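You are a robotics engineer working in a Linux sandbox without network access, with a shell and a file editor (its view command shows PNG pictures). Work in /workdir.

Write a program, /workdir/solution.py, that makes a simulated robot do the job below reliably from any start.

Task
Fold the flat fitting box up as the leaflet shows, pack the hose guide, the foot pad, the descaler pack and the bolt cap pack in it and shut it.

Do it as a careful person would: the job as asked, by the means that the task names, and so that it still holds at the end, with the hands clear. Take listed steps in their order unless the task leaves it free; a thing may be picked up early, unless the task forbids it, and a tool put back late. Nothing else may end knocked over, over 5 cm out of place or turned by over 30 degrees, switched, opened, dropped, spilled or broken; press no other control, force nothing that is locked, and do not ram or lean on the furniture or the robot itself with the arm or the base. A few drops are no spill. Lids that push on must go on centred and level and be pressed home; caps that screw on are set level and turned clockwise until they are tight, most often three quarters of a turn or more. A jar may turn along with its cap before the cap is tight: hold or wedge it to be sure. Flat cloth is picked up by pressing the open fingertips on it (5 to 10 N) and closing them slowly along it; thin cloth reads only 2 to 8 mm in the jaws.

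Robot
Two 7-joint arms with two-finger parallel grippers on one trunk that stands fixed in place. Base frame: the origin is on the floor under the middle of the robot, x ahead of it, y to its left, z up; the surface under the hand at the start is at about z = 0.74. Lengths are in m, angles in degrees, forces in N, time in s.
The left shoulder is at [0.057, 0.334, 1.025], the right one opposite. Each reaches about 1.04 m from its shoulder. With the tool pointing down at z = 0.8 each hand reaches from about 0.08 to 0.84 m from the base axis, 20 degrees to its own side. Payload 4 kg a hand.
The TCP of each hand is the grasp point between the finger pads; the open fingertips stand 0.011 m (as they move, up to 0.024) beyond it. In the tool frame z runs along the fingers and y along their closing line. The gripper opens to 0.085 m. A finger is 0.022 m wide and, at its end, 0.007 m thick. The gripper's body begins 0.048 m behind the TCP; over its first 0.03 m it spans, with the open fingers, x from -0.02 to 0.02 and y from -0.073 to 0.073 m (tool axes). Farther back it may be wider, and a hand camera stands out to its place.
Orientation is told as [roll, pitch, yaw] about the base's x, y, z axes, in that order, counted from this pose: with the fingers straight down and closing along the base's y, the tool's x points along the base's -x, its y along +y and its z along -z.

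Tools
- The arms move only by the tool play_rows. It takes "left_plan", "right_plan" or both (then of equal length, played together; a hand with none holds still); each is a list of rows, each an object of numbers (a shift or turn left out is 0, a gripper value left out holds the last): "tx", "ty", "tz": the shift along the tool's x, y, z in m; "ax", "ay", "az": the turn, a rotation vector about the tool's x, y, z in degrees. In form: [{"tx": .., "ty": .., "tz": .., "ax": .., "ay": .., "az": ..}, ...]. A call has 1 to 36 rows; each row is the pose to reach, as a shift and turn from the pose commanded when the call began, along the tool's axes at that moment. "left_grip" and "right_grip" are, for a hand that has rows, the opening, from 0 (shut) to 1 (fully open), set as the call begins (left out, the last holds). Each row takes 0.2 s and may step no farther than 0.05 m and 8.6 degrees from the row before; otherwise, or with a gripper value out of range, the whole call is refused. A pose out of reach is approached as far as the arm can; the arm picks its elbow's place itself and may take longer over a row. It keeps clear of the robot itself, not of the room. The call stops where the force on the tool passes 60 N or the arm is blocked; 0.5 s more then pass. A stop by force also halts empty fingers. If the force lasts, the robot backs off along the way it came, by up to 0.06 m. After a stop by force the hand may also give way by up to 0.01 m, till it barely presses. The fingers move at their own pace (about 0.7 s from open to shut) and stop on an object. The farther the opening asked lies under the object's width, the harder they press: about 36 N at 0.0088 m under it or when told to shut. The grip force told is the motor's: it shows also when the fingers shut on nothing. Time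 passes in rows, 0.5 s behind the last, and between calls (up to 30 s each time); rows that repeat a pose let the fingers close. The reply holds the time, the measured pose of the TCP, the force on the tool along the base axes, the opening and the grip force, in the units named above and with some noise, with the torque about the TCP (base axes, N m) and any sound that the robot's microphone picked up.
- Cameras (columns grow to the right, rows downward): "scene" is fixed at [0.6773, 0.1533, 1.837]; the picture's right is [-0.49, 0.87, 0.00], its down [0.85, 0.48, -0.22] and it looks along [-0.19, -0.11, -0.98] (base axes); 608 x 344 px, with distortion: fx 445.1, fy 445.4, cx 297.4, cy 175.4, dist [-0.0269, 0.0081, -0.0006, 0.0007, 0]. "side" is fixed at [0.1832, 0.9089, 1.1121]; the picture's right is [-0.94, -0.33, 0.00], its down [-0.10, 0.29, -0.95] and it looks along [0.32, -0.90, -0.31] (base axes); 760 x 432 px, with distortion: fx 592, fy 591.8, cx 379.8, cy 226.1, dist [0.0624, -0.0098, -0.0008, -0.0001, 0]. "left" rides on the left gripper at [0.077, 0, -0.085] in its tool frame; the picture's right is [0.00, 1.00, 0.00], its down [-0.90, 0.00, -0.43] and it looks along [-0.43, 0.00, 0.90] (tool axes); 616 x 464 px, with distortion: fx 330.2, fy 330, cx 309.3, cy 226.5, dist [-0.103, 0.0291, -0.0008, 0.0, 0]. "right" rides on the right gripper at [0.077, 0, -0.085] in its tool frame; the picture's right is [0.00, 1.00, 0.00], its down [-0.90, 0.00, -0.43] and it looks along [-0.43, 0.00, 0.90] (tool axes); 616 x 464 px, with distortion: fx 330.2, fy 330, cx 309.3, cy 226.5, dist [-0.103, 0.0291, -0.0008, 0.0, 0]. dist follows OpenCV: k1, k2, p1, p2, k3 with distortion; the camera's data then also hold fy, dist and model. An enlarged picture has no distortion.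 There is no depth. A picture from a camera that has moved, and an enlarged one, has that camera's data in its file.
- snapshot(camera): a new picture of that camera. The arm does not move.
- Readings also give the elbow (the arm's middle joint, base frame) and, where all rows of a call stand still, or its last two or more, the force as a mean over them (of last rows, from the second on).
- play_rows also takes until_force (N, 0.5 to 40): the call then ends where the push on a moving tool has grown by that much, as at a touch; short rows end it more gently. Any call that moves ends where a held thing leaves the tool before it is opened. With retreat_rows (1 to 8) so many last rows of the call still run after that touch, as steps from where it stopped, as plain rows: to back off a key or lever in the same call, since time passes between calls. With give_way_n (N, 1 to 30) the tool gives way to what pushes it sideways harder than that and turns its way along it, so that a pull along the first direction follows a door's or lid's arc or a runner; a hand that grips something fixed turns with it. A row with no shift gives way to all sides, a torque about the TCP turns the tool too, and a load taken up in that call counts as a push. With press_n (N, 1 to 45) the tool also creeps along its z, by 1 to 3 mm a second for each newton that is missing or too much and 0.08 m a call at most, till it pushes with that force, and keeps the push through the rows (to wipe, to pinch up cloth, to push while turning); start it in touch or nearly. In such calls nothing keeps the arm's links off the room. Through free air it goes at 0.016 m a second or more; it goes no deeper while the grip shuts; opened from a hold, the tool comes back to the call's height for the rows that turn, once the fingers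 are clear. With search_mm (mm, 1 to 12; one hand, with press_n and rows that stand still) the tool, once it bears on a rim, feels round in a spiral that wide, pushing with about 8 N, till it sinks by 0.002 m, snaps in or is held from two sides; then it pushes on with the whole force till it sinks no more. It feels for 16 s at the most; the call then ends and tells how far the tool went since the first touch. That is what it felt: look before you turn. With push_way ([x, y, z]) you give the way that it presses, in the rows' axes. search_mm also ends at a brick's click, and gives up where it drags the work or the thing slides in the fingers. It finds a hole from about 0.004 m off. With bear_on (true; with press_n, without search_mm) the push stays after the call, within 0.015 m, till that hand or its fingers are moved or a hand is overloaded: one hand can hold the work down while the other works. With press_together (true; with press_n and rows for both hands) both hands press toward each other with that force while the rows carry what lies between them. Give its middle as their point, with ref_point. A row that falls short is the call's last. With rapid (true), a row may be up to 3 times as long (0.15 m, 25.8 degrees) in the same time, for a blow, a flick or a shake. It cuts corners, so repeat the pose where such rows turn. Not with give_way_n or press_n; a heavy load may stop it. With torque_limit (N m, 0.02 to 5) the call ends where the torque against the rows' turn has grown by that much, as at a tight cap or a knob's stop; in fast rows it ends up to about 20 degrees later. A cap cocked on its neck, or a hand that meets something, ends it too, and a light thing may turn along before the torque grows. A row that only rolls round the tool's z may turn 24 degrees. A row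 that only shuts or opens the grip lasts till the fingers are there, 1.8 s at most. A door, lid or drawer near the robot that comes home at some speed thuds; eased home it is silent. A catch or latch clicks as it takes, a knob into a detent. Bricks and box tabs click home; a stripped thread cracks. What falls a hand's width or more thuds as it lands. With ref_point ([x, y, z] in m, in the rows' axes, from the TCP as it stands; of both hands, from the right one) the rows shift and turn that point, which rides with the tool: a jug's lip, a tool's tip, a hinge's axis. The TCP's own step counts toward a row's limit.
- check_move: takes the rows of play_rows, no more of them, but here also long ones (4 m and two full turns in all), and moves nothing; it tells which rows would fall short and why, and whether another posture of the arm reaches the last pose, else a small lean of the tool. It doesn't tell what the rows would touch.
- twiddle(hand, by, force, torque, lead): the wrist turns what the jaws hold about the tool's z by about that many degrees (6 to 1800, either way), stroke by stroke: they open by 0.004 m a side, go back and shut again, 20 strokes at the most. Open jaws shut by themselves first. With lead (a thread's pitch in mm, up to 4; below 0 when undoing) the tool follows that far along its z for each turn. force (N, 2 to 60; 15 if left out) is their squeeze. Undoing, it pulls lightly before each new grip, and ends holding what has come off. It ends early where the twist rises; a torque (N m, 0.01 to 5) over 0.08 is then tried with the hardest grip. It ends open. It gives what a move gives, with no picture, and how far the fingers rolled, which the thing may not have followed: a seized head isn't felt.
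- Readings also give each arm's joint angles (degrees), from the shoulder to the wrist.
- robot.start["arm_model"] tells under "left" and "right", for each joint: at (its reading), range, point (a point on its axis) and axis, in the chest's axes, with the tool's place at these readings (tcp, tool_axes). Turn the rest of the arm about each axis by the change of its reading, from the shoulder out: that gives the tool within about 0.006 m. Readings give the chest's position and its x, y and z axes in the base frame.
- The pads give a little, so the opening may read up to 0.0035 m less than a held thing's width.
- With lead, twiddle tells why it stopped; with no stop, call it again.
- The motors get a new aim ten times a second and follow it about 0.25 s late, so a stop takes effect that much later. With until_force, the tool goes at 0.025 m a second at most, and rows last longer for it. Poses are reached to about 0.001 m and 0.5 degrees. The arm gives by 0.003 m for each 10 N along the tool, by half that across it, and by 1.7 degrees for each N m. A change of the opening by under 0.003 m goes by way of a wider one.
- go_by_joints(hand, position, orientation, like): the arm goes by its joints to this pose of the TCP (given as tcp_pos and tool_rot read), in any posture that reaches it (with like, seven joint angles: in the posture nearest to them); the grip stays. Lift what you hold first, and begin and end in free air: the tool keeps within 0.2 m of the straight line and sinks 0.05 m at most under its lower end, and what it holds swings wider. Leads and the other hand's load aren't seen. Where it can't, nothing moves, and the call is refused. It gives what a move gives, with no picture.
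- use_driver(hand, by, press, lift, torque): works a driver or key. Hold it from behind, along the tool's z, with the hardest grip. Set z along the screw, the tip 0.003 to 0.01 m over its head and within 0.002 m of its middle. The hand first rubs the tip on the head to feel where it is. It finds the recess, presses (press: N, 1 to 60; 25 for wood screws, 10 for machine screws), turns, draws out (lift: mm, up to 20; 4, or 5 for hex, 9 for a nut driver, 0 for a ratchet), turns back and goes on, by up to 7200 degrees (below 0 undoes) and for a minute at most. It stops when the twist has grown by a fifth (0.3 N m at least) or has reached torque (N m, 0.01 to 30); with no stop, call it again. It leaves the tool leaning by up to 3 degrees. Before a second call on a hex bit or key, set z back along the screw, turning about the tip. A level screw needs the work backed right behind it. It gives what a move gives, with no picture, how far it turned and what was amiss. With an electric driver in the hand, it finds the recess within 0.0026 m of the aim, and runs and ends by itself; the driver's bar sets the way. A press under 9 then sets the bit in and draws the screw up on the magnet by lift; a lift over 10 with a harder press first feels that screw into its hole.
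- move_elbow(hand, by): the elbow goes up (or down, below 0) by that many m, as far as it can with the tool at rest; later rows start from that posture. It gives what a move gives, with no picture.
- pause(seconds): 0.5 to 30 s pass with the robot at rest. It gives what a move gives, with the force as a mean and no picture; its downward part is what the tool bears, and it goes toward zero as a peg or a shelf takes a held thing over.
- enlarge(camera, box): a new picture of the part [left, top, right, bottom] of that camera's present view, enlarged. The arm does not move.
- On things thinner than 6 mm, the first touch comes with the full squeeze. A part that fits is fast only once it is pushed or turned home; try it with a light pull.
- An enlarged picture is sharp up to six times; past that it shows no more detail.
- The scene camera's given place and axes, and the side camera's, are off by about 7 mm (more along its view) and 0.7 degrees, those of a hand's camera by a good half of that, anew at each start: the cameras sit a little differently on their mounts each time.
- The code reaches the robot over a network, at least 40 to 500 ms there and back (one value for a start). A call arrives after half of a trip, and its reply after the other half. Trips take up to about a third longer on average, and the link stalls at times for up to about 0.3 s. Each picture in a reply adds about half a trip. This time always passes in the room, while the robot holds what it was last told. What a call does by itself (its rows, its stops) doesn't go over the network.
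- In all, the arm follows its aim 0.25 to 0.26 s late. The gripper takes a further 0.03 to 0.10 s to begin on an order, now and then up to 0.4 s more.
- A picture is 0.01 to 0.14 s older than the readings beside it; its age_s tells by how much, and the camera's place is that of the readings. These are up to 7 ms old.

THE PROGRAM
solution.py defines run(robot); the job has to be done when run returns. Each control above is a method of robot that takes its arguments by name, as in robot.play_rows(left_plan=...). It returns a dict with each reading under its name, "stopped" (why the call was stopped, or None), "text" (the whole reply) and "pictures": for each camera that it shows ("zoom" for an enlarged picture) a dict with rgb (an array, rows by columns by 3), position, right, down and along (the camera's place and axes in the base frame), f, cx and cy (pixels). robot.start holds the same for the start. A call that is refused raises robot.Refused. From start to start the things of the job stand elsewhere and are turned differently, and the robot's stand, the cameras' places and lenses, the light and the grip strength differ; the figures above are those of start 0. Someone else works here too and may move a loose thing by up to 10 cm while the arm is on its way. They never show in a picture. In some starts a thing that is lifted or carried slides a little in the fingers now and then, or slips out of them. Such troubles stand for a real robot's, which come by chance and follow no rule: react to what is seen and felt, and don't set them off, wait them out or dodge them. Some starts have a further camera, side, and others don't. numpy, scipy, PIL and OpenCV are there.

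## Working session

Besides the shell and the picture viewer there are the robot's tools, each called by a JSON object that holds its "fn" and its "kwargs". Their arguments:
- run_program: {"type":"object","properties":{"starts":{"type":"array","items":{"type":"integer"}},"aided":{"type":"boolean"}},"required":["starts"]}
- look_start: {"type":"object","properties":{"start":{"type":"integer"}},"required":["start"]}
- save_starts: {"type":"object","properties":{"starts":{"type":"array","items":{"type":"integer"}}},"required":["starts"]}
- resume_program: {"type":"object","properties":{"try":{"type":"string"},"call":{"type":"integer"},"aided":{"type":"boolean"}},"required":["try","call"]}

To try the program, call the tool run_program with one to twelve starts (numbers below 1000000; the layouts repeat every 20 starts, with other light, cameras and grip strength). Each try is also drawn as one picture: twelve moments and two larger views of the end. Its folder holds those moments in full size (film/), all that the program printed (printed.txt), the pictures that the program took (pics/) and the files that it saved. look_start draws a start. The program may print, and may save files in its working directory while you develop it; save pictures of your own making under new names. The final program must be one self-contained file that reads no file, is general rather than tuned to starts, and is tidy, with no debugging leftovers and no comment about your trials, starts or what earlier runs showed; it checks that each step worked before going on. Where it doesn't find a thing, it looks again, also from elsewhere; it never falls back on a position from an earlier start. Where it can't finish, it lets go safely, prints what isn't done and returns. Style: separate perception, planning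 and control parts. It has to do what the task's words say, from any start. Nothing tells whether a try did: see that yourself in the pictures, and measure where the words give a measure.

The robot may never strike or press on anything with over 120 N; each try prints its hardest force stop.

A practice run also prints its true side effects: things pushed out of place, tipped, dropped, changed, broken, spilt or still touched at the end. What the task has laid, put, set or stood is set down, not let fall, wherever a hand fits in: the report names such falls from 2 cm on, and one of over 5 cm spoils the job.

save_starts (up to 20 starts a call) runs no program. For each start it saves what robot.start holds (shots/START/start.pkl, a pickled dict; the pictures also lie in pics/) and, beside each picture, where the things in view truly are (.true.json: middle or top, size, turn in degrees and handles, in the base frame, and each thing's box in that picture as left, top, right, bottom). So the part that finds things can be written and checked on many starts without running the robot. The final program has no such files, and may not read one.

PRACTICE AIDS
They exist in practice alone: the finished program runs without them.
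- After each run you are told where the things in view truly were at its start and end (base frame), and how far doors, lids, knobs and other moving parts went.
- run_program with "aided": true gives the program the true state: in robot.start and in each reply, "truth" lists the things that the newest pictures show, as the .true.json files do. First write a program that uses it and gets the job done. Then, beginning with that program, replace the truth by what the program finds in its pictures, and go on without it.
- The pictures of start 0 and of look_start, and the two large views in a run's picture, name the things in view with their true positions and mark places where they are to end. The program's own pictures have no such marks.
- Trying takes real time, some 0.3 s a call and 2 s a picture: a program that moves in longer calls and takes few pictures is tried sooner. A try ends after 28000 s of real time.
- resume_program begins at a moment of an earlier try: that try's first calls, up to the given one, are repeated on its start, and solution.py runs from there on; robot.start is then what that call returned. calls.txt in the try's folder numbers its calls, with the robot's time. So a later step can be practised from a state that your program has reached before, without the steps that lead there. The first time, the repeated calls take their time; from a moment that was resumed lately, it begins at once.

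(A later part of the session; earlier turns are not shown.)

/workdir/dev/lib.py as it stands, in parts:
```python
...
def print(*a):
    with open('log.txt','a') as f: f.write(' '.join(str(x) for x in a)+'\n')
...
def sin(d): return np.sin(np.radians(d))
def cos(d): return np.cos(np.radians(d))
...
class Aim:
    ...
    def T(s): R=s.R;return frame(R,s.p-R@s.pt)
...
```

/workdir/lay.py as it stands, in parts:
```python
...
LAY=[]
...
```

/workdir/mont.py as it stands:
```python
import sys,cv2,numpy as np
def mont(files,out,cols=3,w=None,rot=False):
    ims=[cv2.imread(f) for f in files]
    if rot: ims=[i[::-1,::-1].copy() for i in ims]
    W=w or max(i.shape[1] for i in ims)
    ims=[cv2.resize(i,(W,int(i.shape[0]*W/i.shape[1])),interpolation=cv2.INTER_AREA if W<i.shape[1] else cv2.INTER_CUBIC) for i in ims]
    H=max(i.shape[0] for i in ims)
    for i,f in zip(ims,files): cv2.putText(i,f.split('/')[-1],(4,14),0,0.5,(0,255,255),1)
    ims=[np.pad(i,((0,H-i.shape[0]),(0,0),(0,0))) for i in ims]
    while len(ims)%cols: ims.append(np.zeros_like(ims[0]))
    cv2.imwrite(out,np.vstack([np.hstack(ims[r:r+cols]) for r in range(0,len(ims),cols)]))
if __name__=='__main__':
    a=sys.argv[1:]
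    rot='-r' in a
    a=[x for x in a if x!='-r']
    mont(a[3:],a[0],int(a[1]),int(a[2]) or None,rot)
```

View /workdir/pics/all_scene.png

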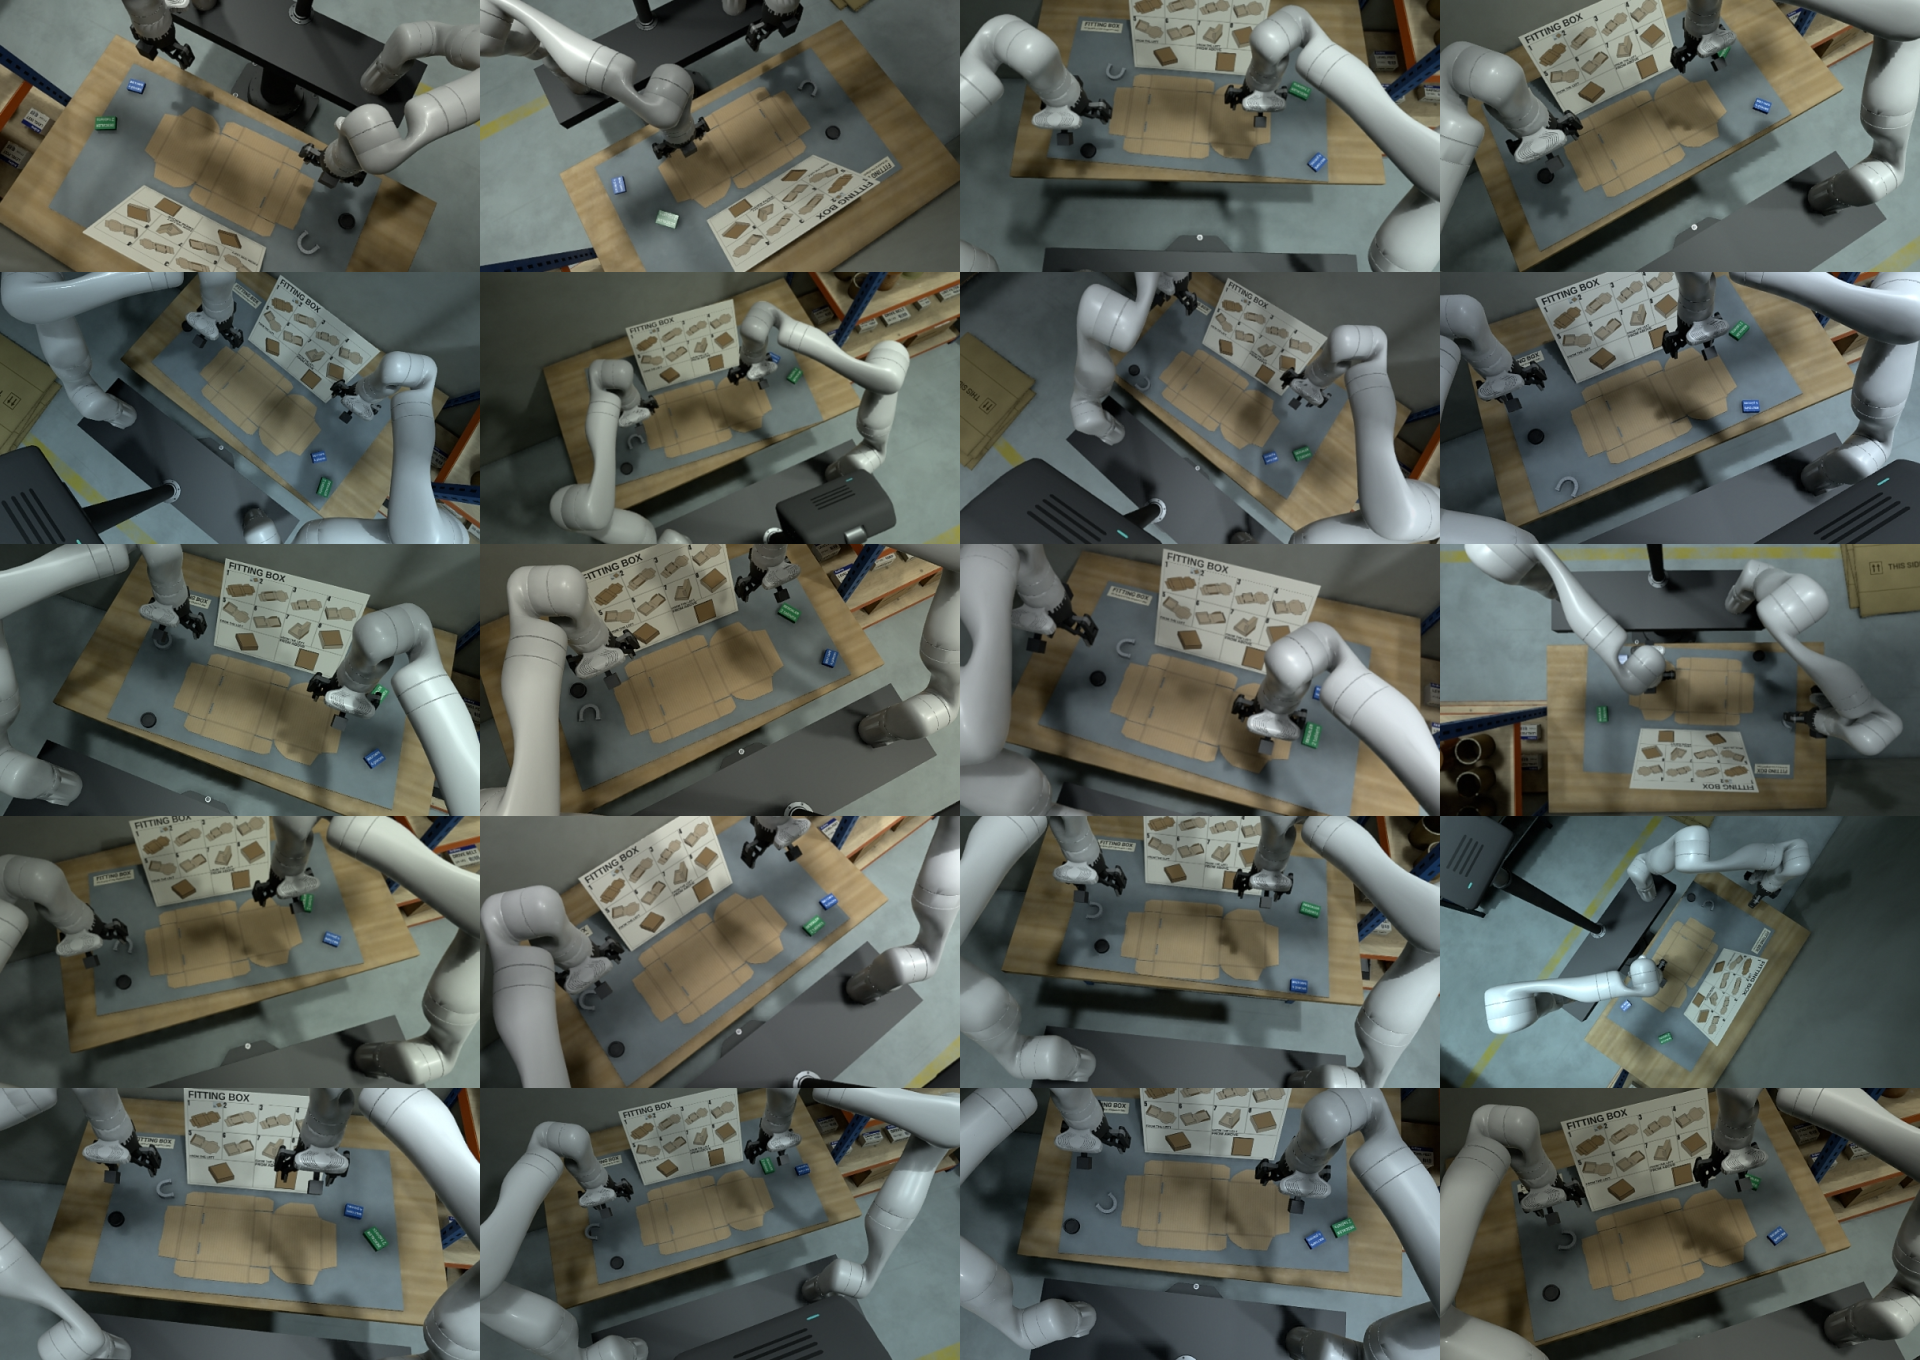

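```bash
cd /workdir; for r in 027 033 034 037 039; do tail -1 runs/${r}_start0/calls.txt; done; ls runs/002_start0/pics runs/003_start0/pics | head -80; cat shots/0/pics/000_scene.json; python3 -c "
import json
for t in json.load(open('shots/0/pics/000_scene.true.json'))['things']: print(t)"
```

```text
115 163.7 s enlarge
162 217.2 s enlarge
235 318.3 s snapshot
259 345.7 s snapshot
299 385.6 s snapshot
runs/002_start0/pics:
000_left.json
000_left.png
000_right.json
000_right.png
000_scene.json
000_scene.png
000_side.json
000_side.png
004_left.json
004_left.png
005_scene.json
005_scene.png
006_zoom.json
006_zoom.png
007_zoom.json
007_zoom.png
008_zoom.json
008_zoom.png
009_zoom.json
009_zoom.png

runs/003_start0/pics:
000_left.json
000_left.png
000_right.json
000_right.png
000_scene.json
000_scene.png
000_side.json
000_side.png
004_left.json
004_left.png
006_left.json
006_left.png
008_zoom.json
008_zoom.png
009_zoom.json
009_zoom.png
010_zoom.json
010_zoom.png
011_zoom.json
011_zoom.png
012_zoom.json
012_zoom.png
013_zoom.json
013_zoom.png
014_zoom.json
014_zoom.png
017_left.json
017_left.png
018_zoom.json
018_zoom.png
019_zoom.json
019_zoom.png
021_left.json
021_left.png
022_zoom.json
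022_zoom.png
023_zoom.json
023_zoom.png
024_zoom.json
024_zoom.png
025_zoom.json
025_zoom.png
026_zoom.json
026_zoom.png
027_zoom.json
027_zoom.png
028_zoom.json
028_zoom.png
029_zoom.json
029_zoom.png
030_side.json
030_side.png
031_zoom.json
031_zoom.png
033_zoom.json
033_zoom.png
034_zoom.json
{"position": [0.6773, 0.1533, 1.837], "right": [-0.492, 0.8706, 0.0], "down": [0.8492, 0.4799, -0.2204], "along": [-0.1919, -0.1084, -0.9754], "f": 445.1, "cx": 297.4, "cy": 175.4, "fy": 445.4, "dist": [-0.0269, 0.0081, -0.0006, 0.0007, 0], "model": "radial", "age_s": 0.05}{'name': 'flat fitting box', 'centre': [0.544, 0.112, 0.75], 'size': [0.178, 0.163, 0.003], 'yaw': -177.0, 'tilt': 0, 'foot_top_z': [0.749, 0.752], 'box': [267, 178, 358, 272]}
{'name': 'hose guide', 'centre': [0.635, 0.36, 0.757], 'size': [0.066, 0.051, 0.017], 'yaw': -113.0, 'tilt': 0, 'foot_top_z': [0.749, 0.766], 'box': [376, 291, 405, 322]}
{'name': 'flat fitting box inside', 'top': [0.544, 0.11, 0.752], 'size': [0.151, 0.126], 'yaw': -177.0}
{'name': 'foot pad', 'centre': [0.516, 0.437, 0.757], 'size': [0.048, 0.048, 0.017], 'yaw': 99.0, 'tilt': 0, 'foot_top_z': [0.749, 0.766], 'box': [428, 269, 450, 290]}
{'name': 'descaler pack', 'centre': [0.615, -0.373, 0.757], 'size': [0.066, 0.042, 0.017], 'yaw': -59.0, 'tilt': 0, 'foot_top_z': [0.749, 0.766], 'box': [120, 147, 149, 165]}
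{'name': 'bolt cap pack', 'centre': [0.46, -0.355, 0.757], 'size': [0.052, 0.038, 0.017], 'yaw': 102.0, 'tilt': 0, 'foot_top_z': [0.749, 0.766], 'box': [160, 99, 185, 120]}
{'name': 'flat fitting box inner wall', 'centre': [0.535, 0.279, 0.75], 'handles': [[0.534, 0.297, 0.75]], 'moves': 'turns', 'axis': [1.0, 0.05, 0.0], 'pivot': [0.536, 0.253, 0.75], 'now': -0.0, 'shut_open': [90.0, 0.0], 'box': [351, 218, 399, 291]}
{'name': 'flat fitting box wall top', 'centre': [0.537, 0.25, 0.75], 'moves': 'turns', 'axis': [1.0, 0.05, 0.0], 'pivot': [0.537, 0.246, 0.75], 'now': -0.0, 'shut_open': [90.0, 0.0], 'box': [349, 217, 380, 282]}
{'name': 'flat fitting box right front ear', 'centre': [0.423, 0.213, 0.75], 'handles': [[0.426, 0.236, 0.75]], 'moves': 'turns', 'axis': [1.0, 0.05, 0.0], 'pivot': [0.424, 0.184, 0.75], 'now': -0.0, 'shut_open': [90.0, 0.0], 'box': [358, 188, 385, 215]}
{'name': 'flat fitting box front wall', 'centre': [0.538, 0.22, 0.75], 'moves': 'turns', 'axis': [1.0, 0.05, 0.0], 'pivot': [0.54, 0.193, 0.75], 'now': -0.0, 'shut_open': [90.0, 0.0], 'box': [328, 206, 379, 283]}
{'name': 'flat fitting box right side', 'centre': [0.428, 0.106, 0.75], 'moves': 'turns', 'axis': [-0.05, 1.0, 0.0], 'pivot': [0.455, 0.107, 0.75], 'now': -0.0, 'shut_open': [90.0, 0.0], 'box': [301, 160, 367, 205]}
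{'name': 'flat fitting box left front ear', 'centre': [0.654, 0.225, 0.75], 'handles': [[0.642, 0.247, 0.75]], 'moves': 'turns', 'axis': [1.0, 0.05, 0.0], 'pivot': [0.656, 0.196, 0.75], 'now': -0.0, 'shut_open': [90.0, 0.0], 'box': [317, 273, 349, 299]}
{'name': 'flat fitting box right lid wing', 'centre': [0.45, -0.108, 0.75], 'handles': [[0.434, -0.121, 0.75]], 'moves': 'turns', 'axis': [-0.05, 1.0, 0.0], 'pivot': [0.471, -0.104, 0.75], 'now': 0.0, 'shut_open': [90.0, 0.0], 'box': [230, 135, 279, 170]}
{'name': 'flat fitting box left side', 'centre': [0.659, 0.118, 0.75], 'moves': 'turns', 'axis': [0.05, -1.0, 0.0], 'pivot': [0.633, 0.116, 0.75], 'now': -0.0, 'shut_open': [90.0, 0.0], 'box': [259, 243, 327, 292]}
{'name': 'flat fitting box lid flap', 'centre': [0.56, -0.197, 0.75], 'handles': [[0.561, -0.212, 0.75]], 'moves': 'turns', 'axis': [-1.0, -0.05, 0.0], 'pivot': [0.559, -0.175, 0.75], 'now': 0.0, 'shut_open': [90.0, 0.0], 'box': [183, 144, 226, 201]}
{'name': 'flat fitting box lid', 'centre': [0.555, -0.099, 0.75], 'moves': 'turns', 'axis': [-1.0, -0.05, 0.0], 'pivot': [0.551, -0.023, 0.75], 'now': 0.0, 'shut_open': [90.0, 0.0], 'box': [195, 145, 280, 231]}
```

```bash
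cd /workdir; python3 mont.py pics/m2.png 3 620 runs/002_start0/pics/004_left.png runs/002_start0/pics/00[6-9]_zoom.png runs/003_start0/pics/021_left.png; cat runs/003_start0/pics/021_left.json; echo; cat runs/003_start0/pics/022_zoom.json; python3 -c "
import cv2;print(cv2.imread('runs/003_start0/pics/022_zoom.png').shape)"
```

```text
{"position": [0.4227, 0.0285, 1.1635], "right": [0.0008, 1.0, -0.0026], "down": [0.9037, 0.0004, 0.4281], "along": [0.4281, -0.0027, -0.9037], "f": 330.2, "cx": 309.3, "cy": 226.5, "fy": 330.0, "dist": [-0.103, 0.0291, -0.0008, 0.0, 0], "model": "radial", "age_s": 0.036}
{"position": [0.4227, 0.0284, 1.1634], "right": [0.0007, 1.0, -0.0025], "down": [0.9037, 0.0004, 0.4282], "along": [0.4282, -0.0026, -0.9036], "f": 1330.1, "cx": 937.7, "cy": 628.2, "age_s": 0.033}(462, 616, 3)
```

View /workdir/pics/m2.png

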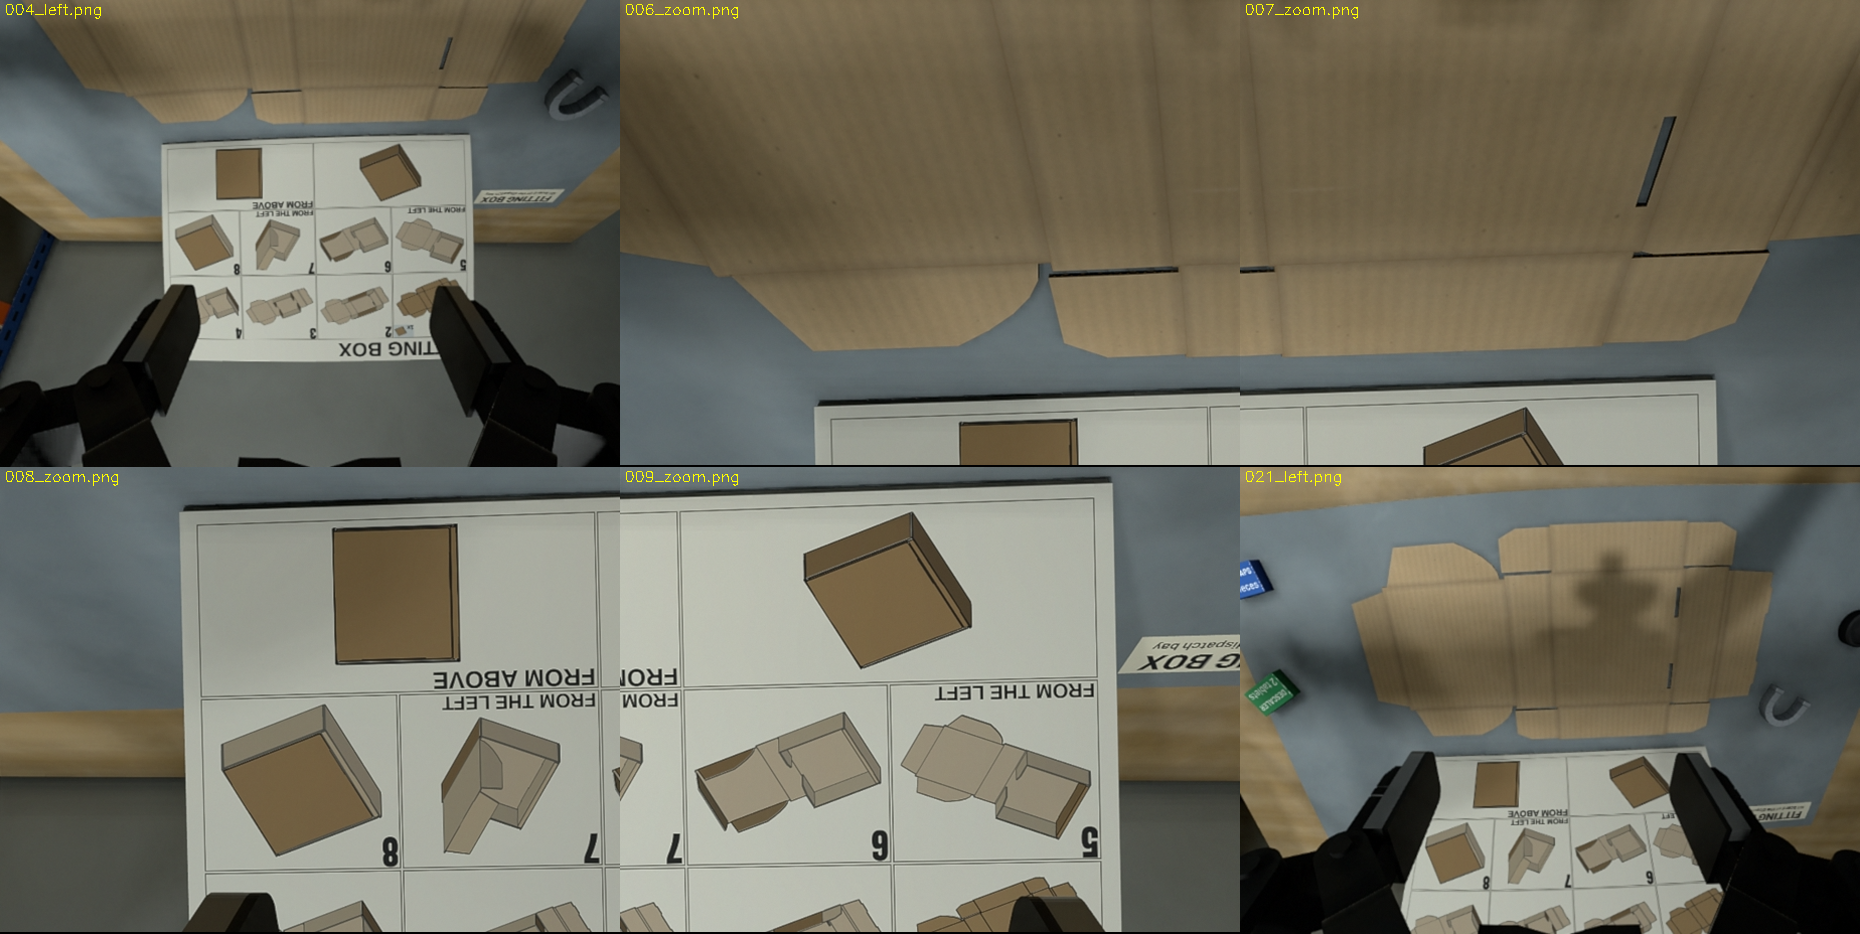

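```bash
cd /workdir; python3 - <<'E'
import pickle,numpy as np
from lay import LAY
for n in('hose guide','foot pad','descaler pack','bolt cap pack','flat fitting box'):
    print(n,set(tuple(T[n]['size']) for T in LAY if n in T))
s=pickle.load(open('shots/0/start.pkl','rb'))
print(s.keys())
print(s['arm_model'])
for i in range(20):
    s=pickle.load(open(f'shots/{i}/start.pkl','rb'))
    print(i,s['left_tcp_pos'],s['left_joint angles'],s['right_tcp_pos'],s['right_joint angles'],list(s['pictures']),s['pictures']['left']['rgb'].shape,s['pictures']['left']['f'],s['pictures']['scene']['rgb'].shape)
E
grep -h "^hold\|^hook\|^behind\|^over\|^75\|^92" runs/027_start0/log.txt runs/03[3479]_start0/log.txt | cut -c1-170
```

```text
hose guide {(0.066, 0.051, 0.017)}
foot pad {(0.048, 0.048, 0.017)}
descaler pack {(0.066, 0.042, 0.017)}
bolt cap pack {(0.052, 0.038, 0.017)}
flat fitting box {(0.178, 0.163, 0.003)}
dict_keys(['stopped', 'text', 't', 'left_tcp_pos', 'left_tool_rot', 'left_wrist_force', 'left_ft_torque', 'left_gripper_width', 'left_finger_force', 'left_joint angles', 'left_elbow', 'right_tcp_pos', 'right_tool_rot', 'right_wrist_force', 'right_ft_torque', 'right_gripper_width', 'right_finger_force', 'right_joint angles', 'right_elbow', 'chest position', 'chest axes', 'pictures', 'arm_model'])
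{'left': {'at': [-37.8, 33.43, -73.92, 91.54, 32.53, 79.9, 140.45], 'range': [[-175.0, 175.0], [-126.0, 126.0], [-175.0, 175.0], [2.0, 145.0], [-175.0, 175.0], [-117.0, 117.0], [-175.0, 175.0]], 'point': [[0.06, 0.33, -0.1284], [0.0567, 0.3342, 0.0], [0.1444, 0.4103, 0.1756], [0.233, 0.4768, 0.3545], [0.3884, 0.3417, 0.3214], [0.4687, 0.2752, 0.3029], [0.4686, 0.2751, 0.1355]], 'axis': [[0.0, 0.0, -1.0], [-0.6129, 0.7901, 0.0], [0.4353, 0.3376, 0.8346], [0.4639, 0.7104, -0.5293], [0.7596, -0.6264, -0.175], [0.6362, 0.7715, 0.0001], [0.0003, -0.0001, -1.0]], 'slides': [False, False, False, False, False, False, False], 'tcp': [0.4687, 0.2751, -0.0066], 'tool_axes': [[-1.0, -0.0007, -0.0003], [-0.0007, 1.0, -0.0001], [0.0003, -0.0001, -1.0]]}, 'right': {'at': [-16.84, 18.81, -55.24, 84.27, 15.42, 84.84, 141.69], 'range': [[-175.0, 175.0], [-126.0, 126.0], [-175.0, 175.0], [2.0, 145.0], [-175.0, 175.0], [-117.0, 117.0], [-175.0, 175.0]], 'point': [[0.06, -0.33, -0.1284], [0.0584, -0.3351, 0.0], [0.1215, -0.3609, 0.1991], [0.1828, -0.3756, 0.4], [0.342, -0.242, 0.3832], [0.4247, -0.1765, 0.3739], [0.4248, -0.1762, 0.2064]], 'axis': [[0.0, 0.0, 1.0], [0.2897, 0.9571, 0.0], [-0.3086, 0.0934, -0.9466], [-0.5791, 0.771, 0.2649], [-0.7816, -0.6175, 0.0884], [-0.6199, 0.7847, 0.0001], [-0.0012, -0.001, 1.0]], 'slides': [False, False, False, False, False, False, False], 'tcp': [0.4249, -0.176, 0.0644], 'tool_axes': [[-1.0, 0.0, -0.0012], [0.0, 1.0, 0.001], [0.0012, 0.001, -1.0]]}}
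0 [0.4686, 0.2753, 1.0183] [-37.8, 33.4, -73.9, 91.5, 32.5, 79.9, 140.5] [0.4251, -0.1759, 1.0893] [-16.8, 18.8, -55.2, 84.3, 15.4, 84.8, 141.7] ['scene', 'right', 'left', 'side'] (464, 616, 3) 330.2 (344, 608, 3)
1 [0.4172, 0.1935, 1.082] [-4.4, 12.1, -31.5, 88.1, 6.4, 81.6, 152.5] [0.527, -0.1321, 1.0008] [1.8, 33.8, -37.3, 75.3, 20.2, 77.4, 141.3] ['scene', 'right', 'left', 'side'] (464, 616, 3) 330.2 (344, 608, 3)
2 [0.4645, 0.282, 1.0389] [-37.4, 27.8, -67.6, 89.7, 26.0, 80.1, 147.6] [0.5288, -0.1257, 0.9861] [3.8, 34.5, -34.7, 76.2, 19.4, 75.2, 141.3] ['scene', 'right', 'left', 'side'] (464, 616, 3) 330.2 (344, 608, 3)
3 [0.4739, 0.2652, 1.0842] [139.1, -42.7, 82.8, 83.9, 43.1, 99.4, 129.9] [0.526, -0.1363, 1.0321] [1.6, 32.3, -37.5, 71.7, 19.2, 82.1, 142.7] ['scene', 'right', 'left', 'side'] (464, 616, 3) 330.2 (344, 608, 3)
4 [0.444, 0.1189, 1.0891] [8.8, 19.9, -29.4, 77.0, 9.6, 85.6, 142.5] [0.5472, -0.3065, 0.9877] [-28.5, 37.8, -56.0, 80.8, 31.3, 77.7, 151.6] ['scene', 'right', 'left', 'side'] (464, 616, 3) 330.2 (344, 608, 3)
5 [0.4671, 0.2777, 1.0715] [-31.6, 22.4, -57.0, 84.5, 18.8, 83.2, 154.4] [0.4479, -0.1042, 1.0817] [13.0, 21.0, -25.7, 76.2, 9.0, 84.8, 141.9] ['scene', 'right', 'left', 'side'] (464, 616, 3) 330.2 (344, 608, 3)
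6 [0.5222, 0.3567, 1.06] [29.9, 26.6, 54.0, 78.8, -21.4, 85.1, -157.1] [0.527, -0.1315, 1.0301] [1.3, 33.1, -39.3, 71.4, 20.3, 82.2, 141.6] ['scene', 'right', 'left', 'side'] (464, 616, 3) 330.2 (344, 608, 3)
7 [0.5214, 0.3481, 1.0172] [-35.4, 32.3, -55.5, 82.4, 26.7, 79.1, 159.0] [0.453, -0.0776, 1.0578] [19.2, 23.3, -20.8, 76.4, 8.1, 81.6, 140.5] ['scene', 'right', 'left', 'side'] (464, 616, 3) 330.2 (344, 608, 3)
8 [0.5284, 0.1272, 1.0242] [0.3, 34.8, -42.9, 71.3, 23.1, 82.4, 139.1] [0.4549, -0.298, 1.07] [-45.1, 33.5, -84.4, 87.0, 33.3, 89.4, 141.4] ['scene', 'right', 'left', 'side'] (464, 616, 3) 330.2 (344, 608, 3)
9 [0.4741, 0.2658, 1.0719] [-25.9, 21.9, -51.0, 82.9, 17.0, 83.2, 155.0] [0.5221, -0.1509, 0.993] [0.0, 32.2, -35.8, 78.9, 18.9, 74.8, 143.5] ['scene', 'right', 'left', 'side'] (464, 616, 3) 330.2 (344, 608, 3)
10 [0.4402, 0.4466, 1.0651] [1.0, 12.4, 23.2, 89.7, -4.9, 78.9, -157.4] [0.3761, -0.0086, 0.9977] [43.5, 21.8, -2.6, 88.5, 1.0, 69.7, 133.7] ['scene', 'right', 'left', 'side'] (464, 616, 3) 330.2 (344, 608, 3)
11 [0.5074, 0.4706, 1.0161] [16.9, 30.1, 56.3, 83.9, -25.1, 79.4, -139.6] [0.3761, -0.0097, 1.0203] [45.3, 20.6, 0.0, 85.8, 0.1, 73.5, 134.7] ['scene', 'right', 'left', 'side'] (464, 616, 3) 330.2 (344, 608, 3)
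12 [0.531, 0.3114, 1.0116] [-30.3, 34.2, -56.3, 81.3, 28.4, 79.3, 153.6] [0.5211, -0.153, 1.0359] [0.4, 30.2, -35.5, 73.5, 17.2, 81.5, 145.4] ['scene', 'right', 'left', 'side'] (464, 616, 3) 330.2 (344, 608, 3)
13 [0.4749, 0.264, 1.0805] [-24.9, 21.6, -49.9, 81.4, 16.4, 84.5, 155.4] [0.4894, -0.2366, 1.0584] [-25.8, 29.8, -62.9, 81.1, 26.3, 84.9, 143.8] ['scene', 'right', 'left', 'side'] (464, 616, 3) 330.2 (344, 608, 3)
14 [0.4732, 0.2673, 1.0589] [-7.5, 16.6, -21.7, 85.7, 6.2, 78.8, 165.4] [0.5246, -0.1409, 1.0136] [-1.2, 33.5, -41.3, 74.8, 21.8, 79.5, 140.8] ['scene', 'right', 'left', 'side'] (464, 616, 3) 330.2 (344, 608, 3)
15 [0.5431, 0.5241, 1.0068] [-0.9, 33.3, 37.8, 73.3, -20.0, 79.8, -142.5] [0.3761, -0.0071, 1.0254] [45.0, 20.7, -0.6, 84.7, 0.2, 74.5, 134.4] ['scene', 'right', 'left', 'side'] (464, 616, 3) 330.2 (344, 608, 3)
16 [0.4616, 0.2867, 1.0313] [134.0, -47.1, 80.8, 94.3, 46.5, 93.7, 126.5] [0.4452, -0.1151, 1.087] [11.3, 19.8, -26.2, 76.9, 8.6, 85.2, 143.1] ['scene', 'right', 'left', 'side'] (464, 616, 3) 330.2 (344, 608, 3)
17 [0.49, 0.2348, 0.9954] [-11.7, 24.6, -35.4, 89.8, 14.8, 70.4, 153.8] [0.4782, -0.2584, 1.0285] [-35.2, 37.4, -78.7, 88.1, 36.7, 84.7, 135.4] ['scene', 'right', 'left', 'side'] (464, 616, 3) 330.2 (344, 608, 3)
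18 [0.4801, 0.2545, 1.0509] [-27.6, 26.5, -58.6, 84.5, 22.7, 81.6, 148.5] [0.4248, -0.1756, 1.0881] [-11.1, 16.5, -45.8, 84.5, 11.8, 83.9, 145.2] ['scene', 'right', 'left', 'side'] (464, 616, 3) 330.2 (344, 608, 3)
19 [0.5386, 0.3134, 0.9901] [-27.1, 33.9, -49.2, 82.6, 25.8, 75.2, 156.2] [0.4528, -0.08, 1.0711] [20.5, 22.6, -18.4, 74.7, 7.0, 83.8, 141.6] ['scene', 'right', 'left', 'side'] (464, 616, 3) 330.2 (344, 608, 3)
hold       t=7.6 | l [ 99.7  37.8 121.4] F[-0.2 -1.   0. ] w85 j7=54 | r [ -1.1 -43.2   4.3] F[-10.3  -9.6  40.9] w0 j7=147
hold       t=55.4 | l [ 0.7 43.6  4.3] F[-10.    7.5  42.8] w0 j7=143 | r [-99.8 -49.4 120.9] F[ 0.  -0.8  0.6] w0 j7=42
hold       t=132.2 | l [100.6 118.1 120. ] F[ 0.3  0.3 -0.6] w0 j7=144 | r [ -1.8 -32.9   3.7] F[-10.7 -10.1  40.1] w0 j7=145
over       t=202.6 | l [54.  77.9 24.4] F[-7.   4.4 35.1] w9 j7=126 | r [-49.8  78.   66.2] F[ 0.3  0.  -0.2] w0 j7=106
hold       t=226.9 | l [  -0.3 -170.5    4.3] F[-9.  12.  40.9] w0 j7=122 | r [   1.7 -279.3  135.2] F[ 0.6 -0.4  0.3] w0 j7=73
hold       t=328.0 | l [70.5 72.5 57.1] F[-4.1  1.5 22.8] w0 j7=153 | r [   4.9 -373.9   91.2] F[-0.  -0.1 -0.4] w0 j7=162
hook       t=332.0 | l [69.6 72.4 57.2] F[-1.1  3.1 21.2] w0 j7=153 | r [   0.6 -303.6   14.7] F[ 0.9 -0.8  0.3] w0 j7=164
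hold       t=352.6 | l [50.4 72.4 57. ] F[-5.8  3.  30.3] w0 j7=152 | r [  -0.  -249.3  174.7] F[-0.3 -0.1 -0.2] w0 j7=155
behind     t=356.7 | l [52.5 72.1 56.9] F[-0.8  2.4 30.8] w0 j7=152 | r [ -35.3 -264.7   59.5] F[-0.6  0.1 -0.4] w0 j7=161
75         t=361.7 | l [52.4 71.9 56.8] F[-0.1  2.3 31. ] w0 j7=152 | r [-35.1 -75.2 109. ] F[ 0.3 -1.8 -1.2] w0 j7=123
92         t=368.8 | l [52.4 71.7 56.7] F[ 0.   1.3 30.2] w0 j7=152 | r [-35.7  70.2 118.6] F[-0.3  1.4  0.8] w0 j7=90
over       t=374.9 | l [52.4 71.6 56.7] F[ 0.2  1.3 30.8] w0 j7=152 | r [-35.9  45.7 120.1] F[-0.2 -0.4  0.5] w0 j7=82
```

```bash
cd /workdir; python3 - <<'E'
import json,glob,cv2,numpy as np
out=[]
for i in range(20):
    for f in glob.glob(f'shots/{i}/pics/000_left.true.json'):
        im=cv2.imread(f.replace('.true.json','.png'))
        for t in json.load(open(f))['things']:
            if t['name']=='hose guide':
                l,tp,r,b=t['box'];cx,cy=(l+r)//2,(tp+b)//2
                P=cv2.copyMakeBorder(im,80,80,80,80,0)
                out.append(cv2.resize(P[cy+20:cy+140,cx+20:cx+140],(300,300),interpolation=cv2.INTER_CUBIC))
                cv2.putText(out[-1],f"{i} {t['yaw']}",(4,14),0,0.5,(0,255,255))
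while len(out)%6: out.append(out[0]*0)
cv2.imwrite('pics/m2.png',np.vstack([np.hstack(out[k:k+6]) for k in range(0,len(out),6)]))
E
```

```text
Traceback (most recent call last):
  File "<stdin>", line 8, in <module>
KeyError: 'box'
```

View /workdir/pics/m2.png

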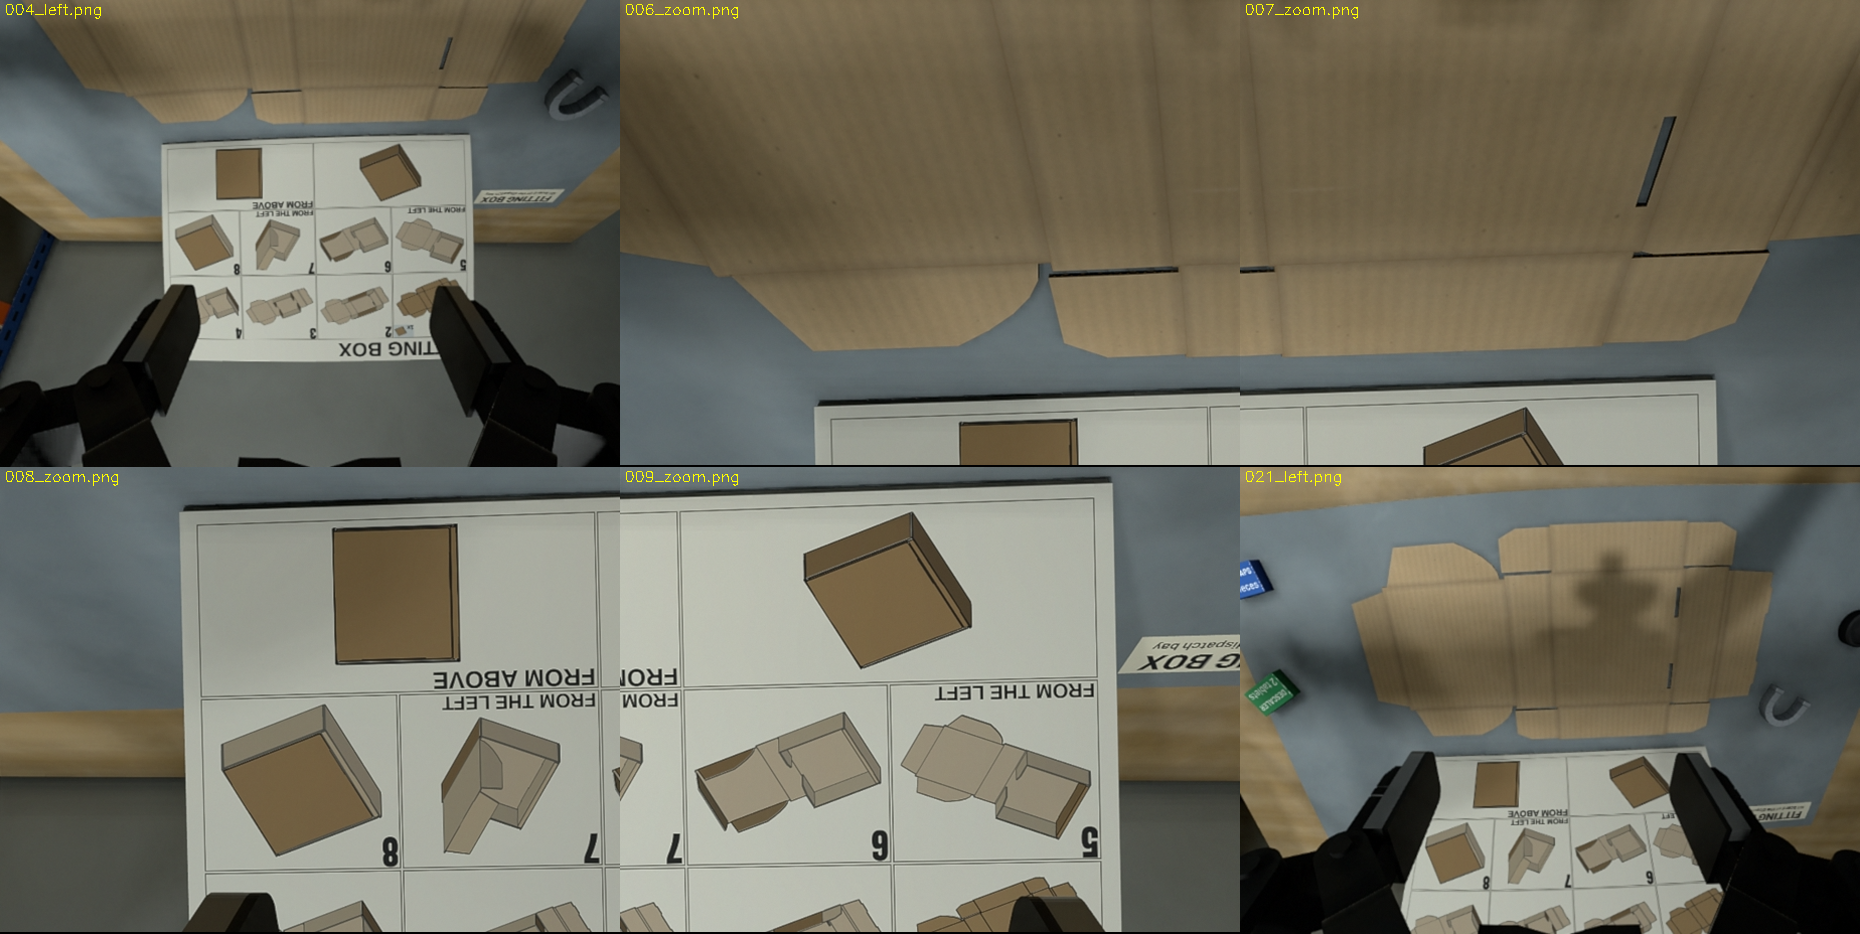

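```bash
cd /workdir; python3 - <<'E'
import json,glob,cv2,numpy as np
out=[]
for i in range(20):
    for f in glob.glob(f'shots/{i}/pics/000_left.true.json'):
        im=cv2.imread(f.replace('.true.json','.png'))
        for t in json.load(open(f))['things']:
            if t['name']=='hose guide' and 'box' in t:
                l,tp,r,b=t['box'];cx,cy=(l+r)//2,(tp+b)//2
                P=cv2.copyMakeBorder(im,80,80,80,80,0)
                out.append(cv2.resize(P[cy+20:cy+140,cx+20:cx+140],(300,300),interpolation=cv2.INTER_CUBIC))
                cv2.putText(out[-1],f"{i} {t['yaw']}",(4,14),0,0.5,(0,255,255))
while len(out)%6: out.append(out[0]*0)
cv2.imwrite('pics/m2.png',np.vstack([np.hstack(out[k:k+6]) for k in range(0,len(out),6)]))
E
```

```text
(no output)
```

View /workdir/pics/m2.png

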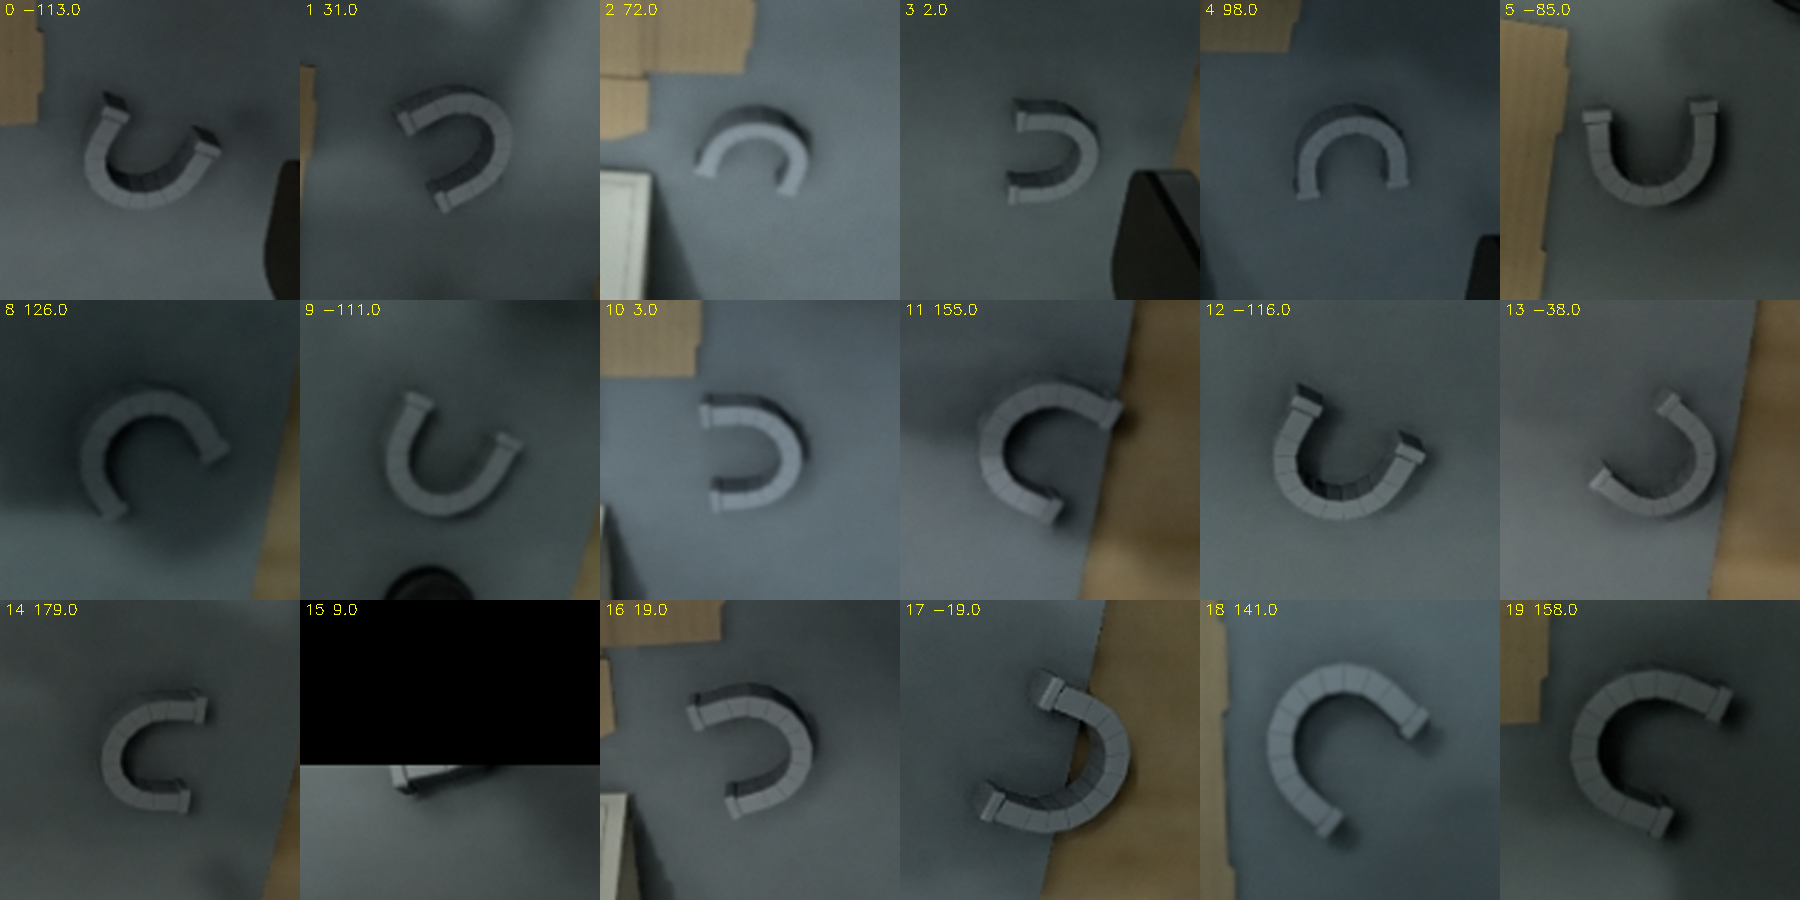

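```bash
cd /workdir; cat > ortho_items.py <<'E'
import json,glob,cv2,numpy as np
def proj(c,P):
    d=P-np.array(c['position'])
    z=d@np.array(c['along']);x=d@np.array(c['right'])/z;y=d@np.array(c['down'])/z
    k1,k2,p1,p2,k3=c['dist'];r2=x*x+y*y;g=1+k1*r2+k2*r2*r2
    x,y=x*g+2*p1*x*y+p2*(r2+2*x*x),y*g+p1*(r2+2*y*y)+2*p2*x*y
    return c['f']*x+c['cx'],c.get('fy',c['f'])*y+c['cy']
rows=[]
for name,cam in(('hose guide','left'),('foot pad','left'),('descaler pack','right'),('bolt cap pack','right')):
    out=[]
    for i in range(20):
        f=f'shots/{i}/pics/000_{cam}.true.json';im=cv2.imread(f.replace('.true.json','.png'));c=json.load(open(f.replace('.true','')))
        for t in json.load(open(f))['things']:
            if t['name']==name and 'box' in t:
                s=0.00025;U,V=np.meshgrid(np.arange(-200,200)*s,-np.arange(-200,200)*s);a=np.radians(t['yaw'])
                P=np.stack([t['centre'][0]+U*np.cos(a)-V*np.sin(a),t['centre'][1]+U*np.sin(a)+V*np.cos(a),U*0+0.766],-1)
                x,y=proj(c,P)
                if x.min()<0 or y.min()<0 or x.max()>615 or y.max()>463: continue
                o=cv2.remap(im,x.astype('f4'),y.astype('f4'),cv2.INTER_CUBIC);o=np.clip(o*1.5,0,255).astype('u1')
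                for k in range(0,400,40): o[k,:6]=o[:6,k]=(0,255,255);o[k,::40]=(0,0,255)
                cv2.putText(o,f"{i}",(14,24),0,0.5,(0,255,255));out.append((-(x.max()-x.min()),o))
    out=[o for _,o in sorted(out,key=lambda t:t[0])][:4]
    while len(out)<4: out.append(np.zeros((400,400,3),'u1'))
    rows.append(np.hstack(out))
cv2.imwrite('pics/m2.png',np.vstack(rows))
E
python3 ortho_items.py
```

```text
(no output)
```

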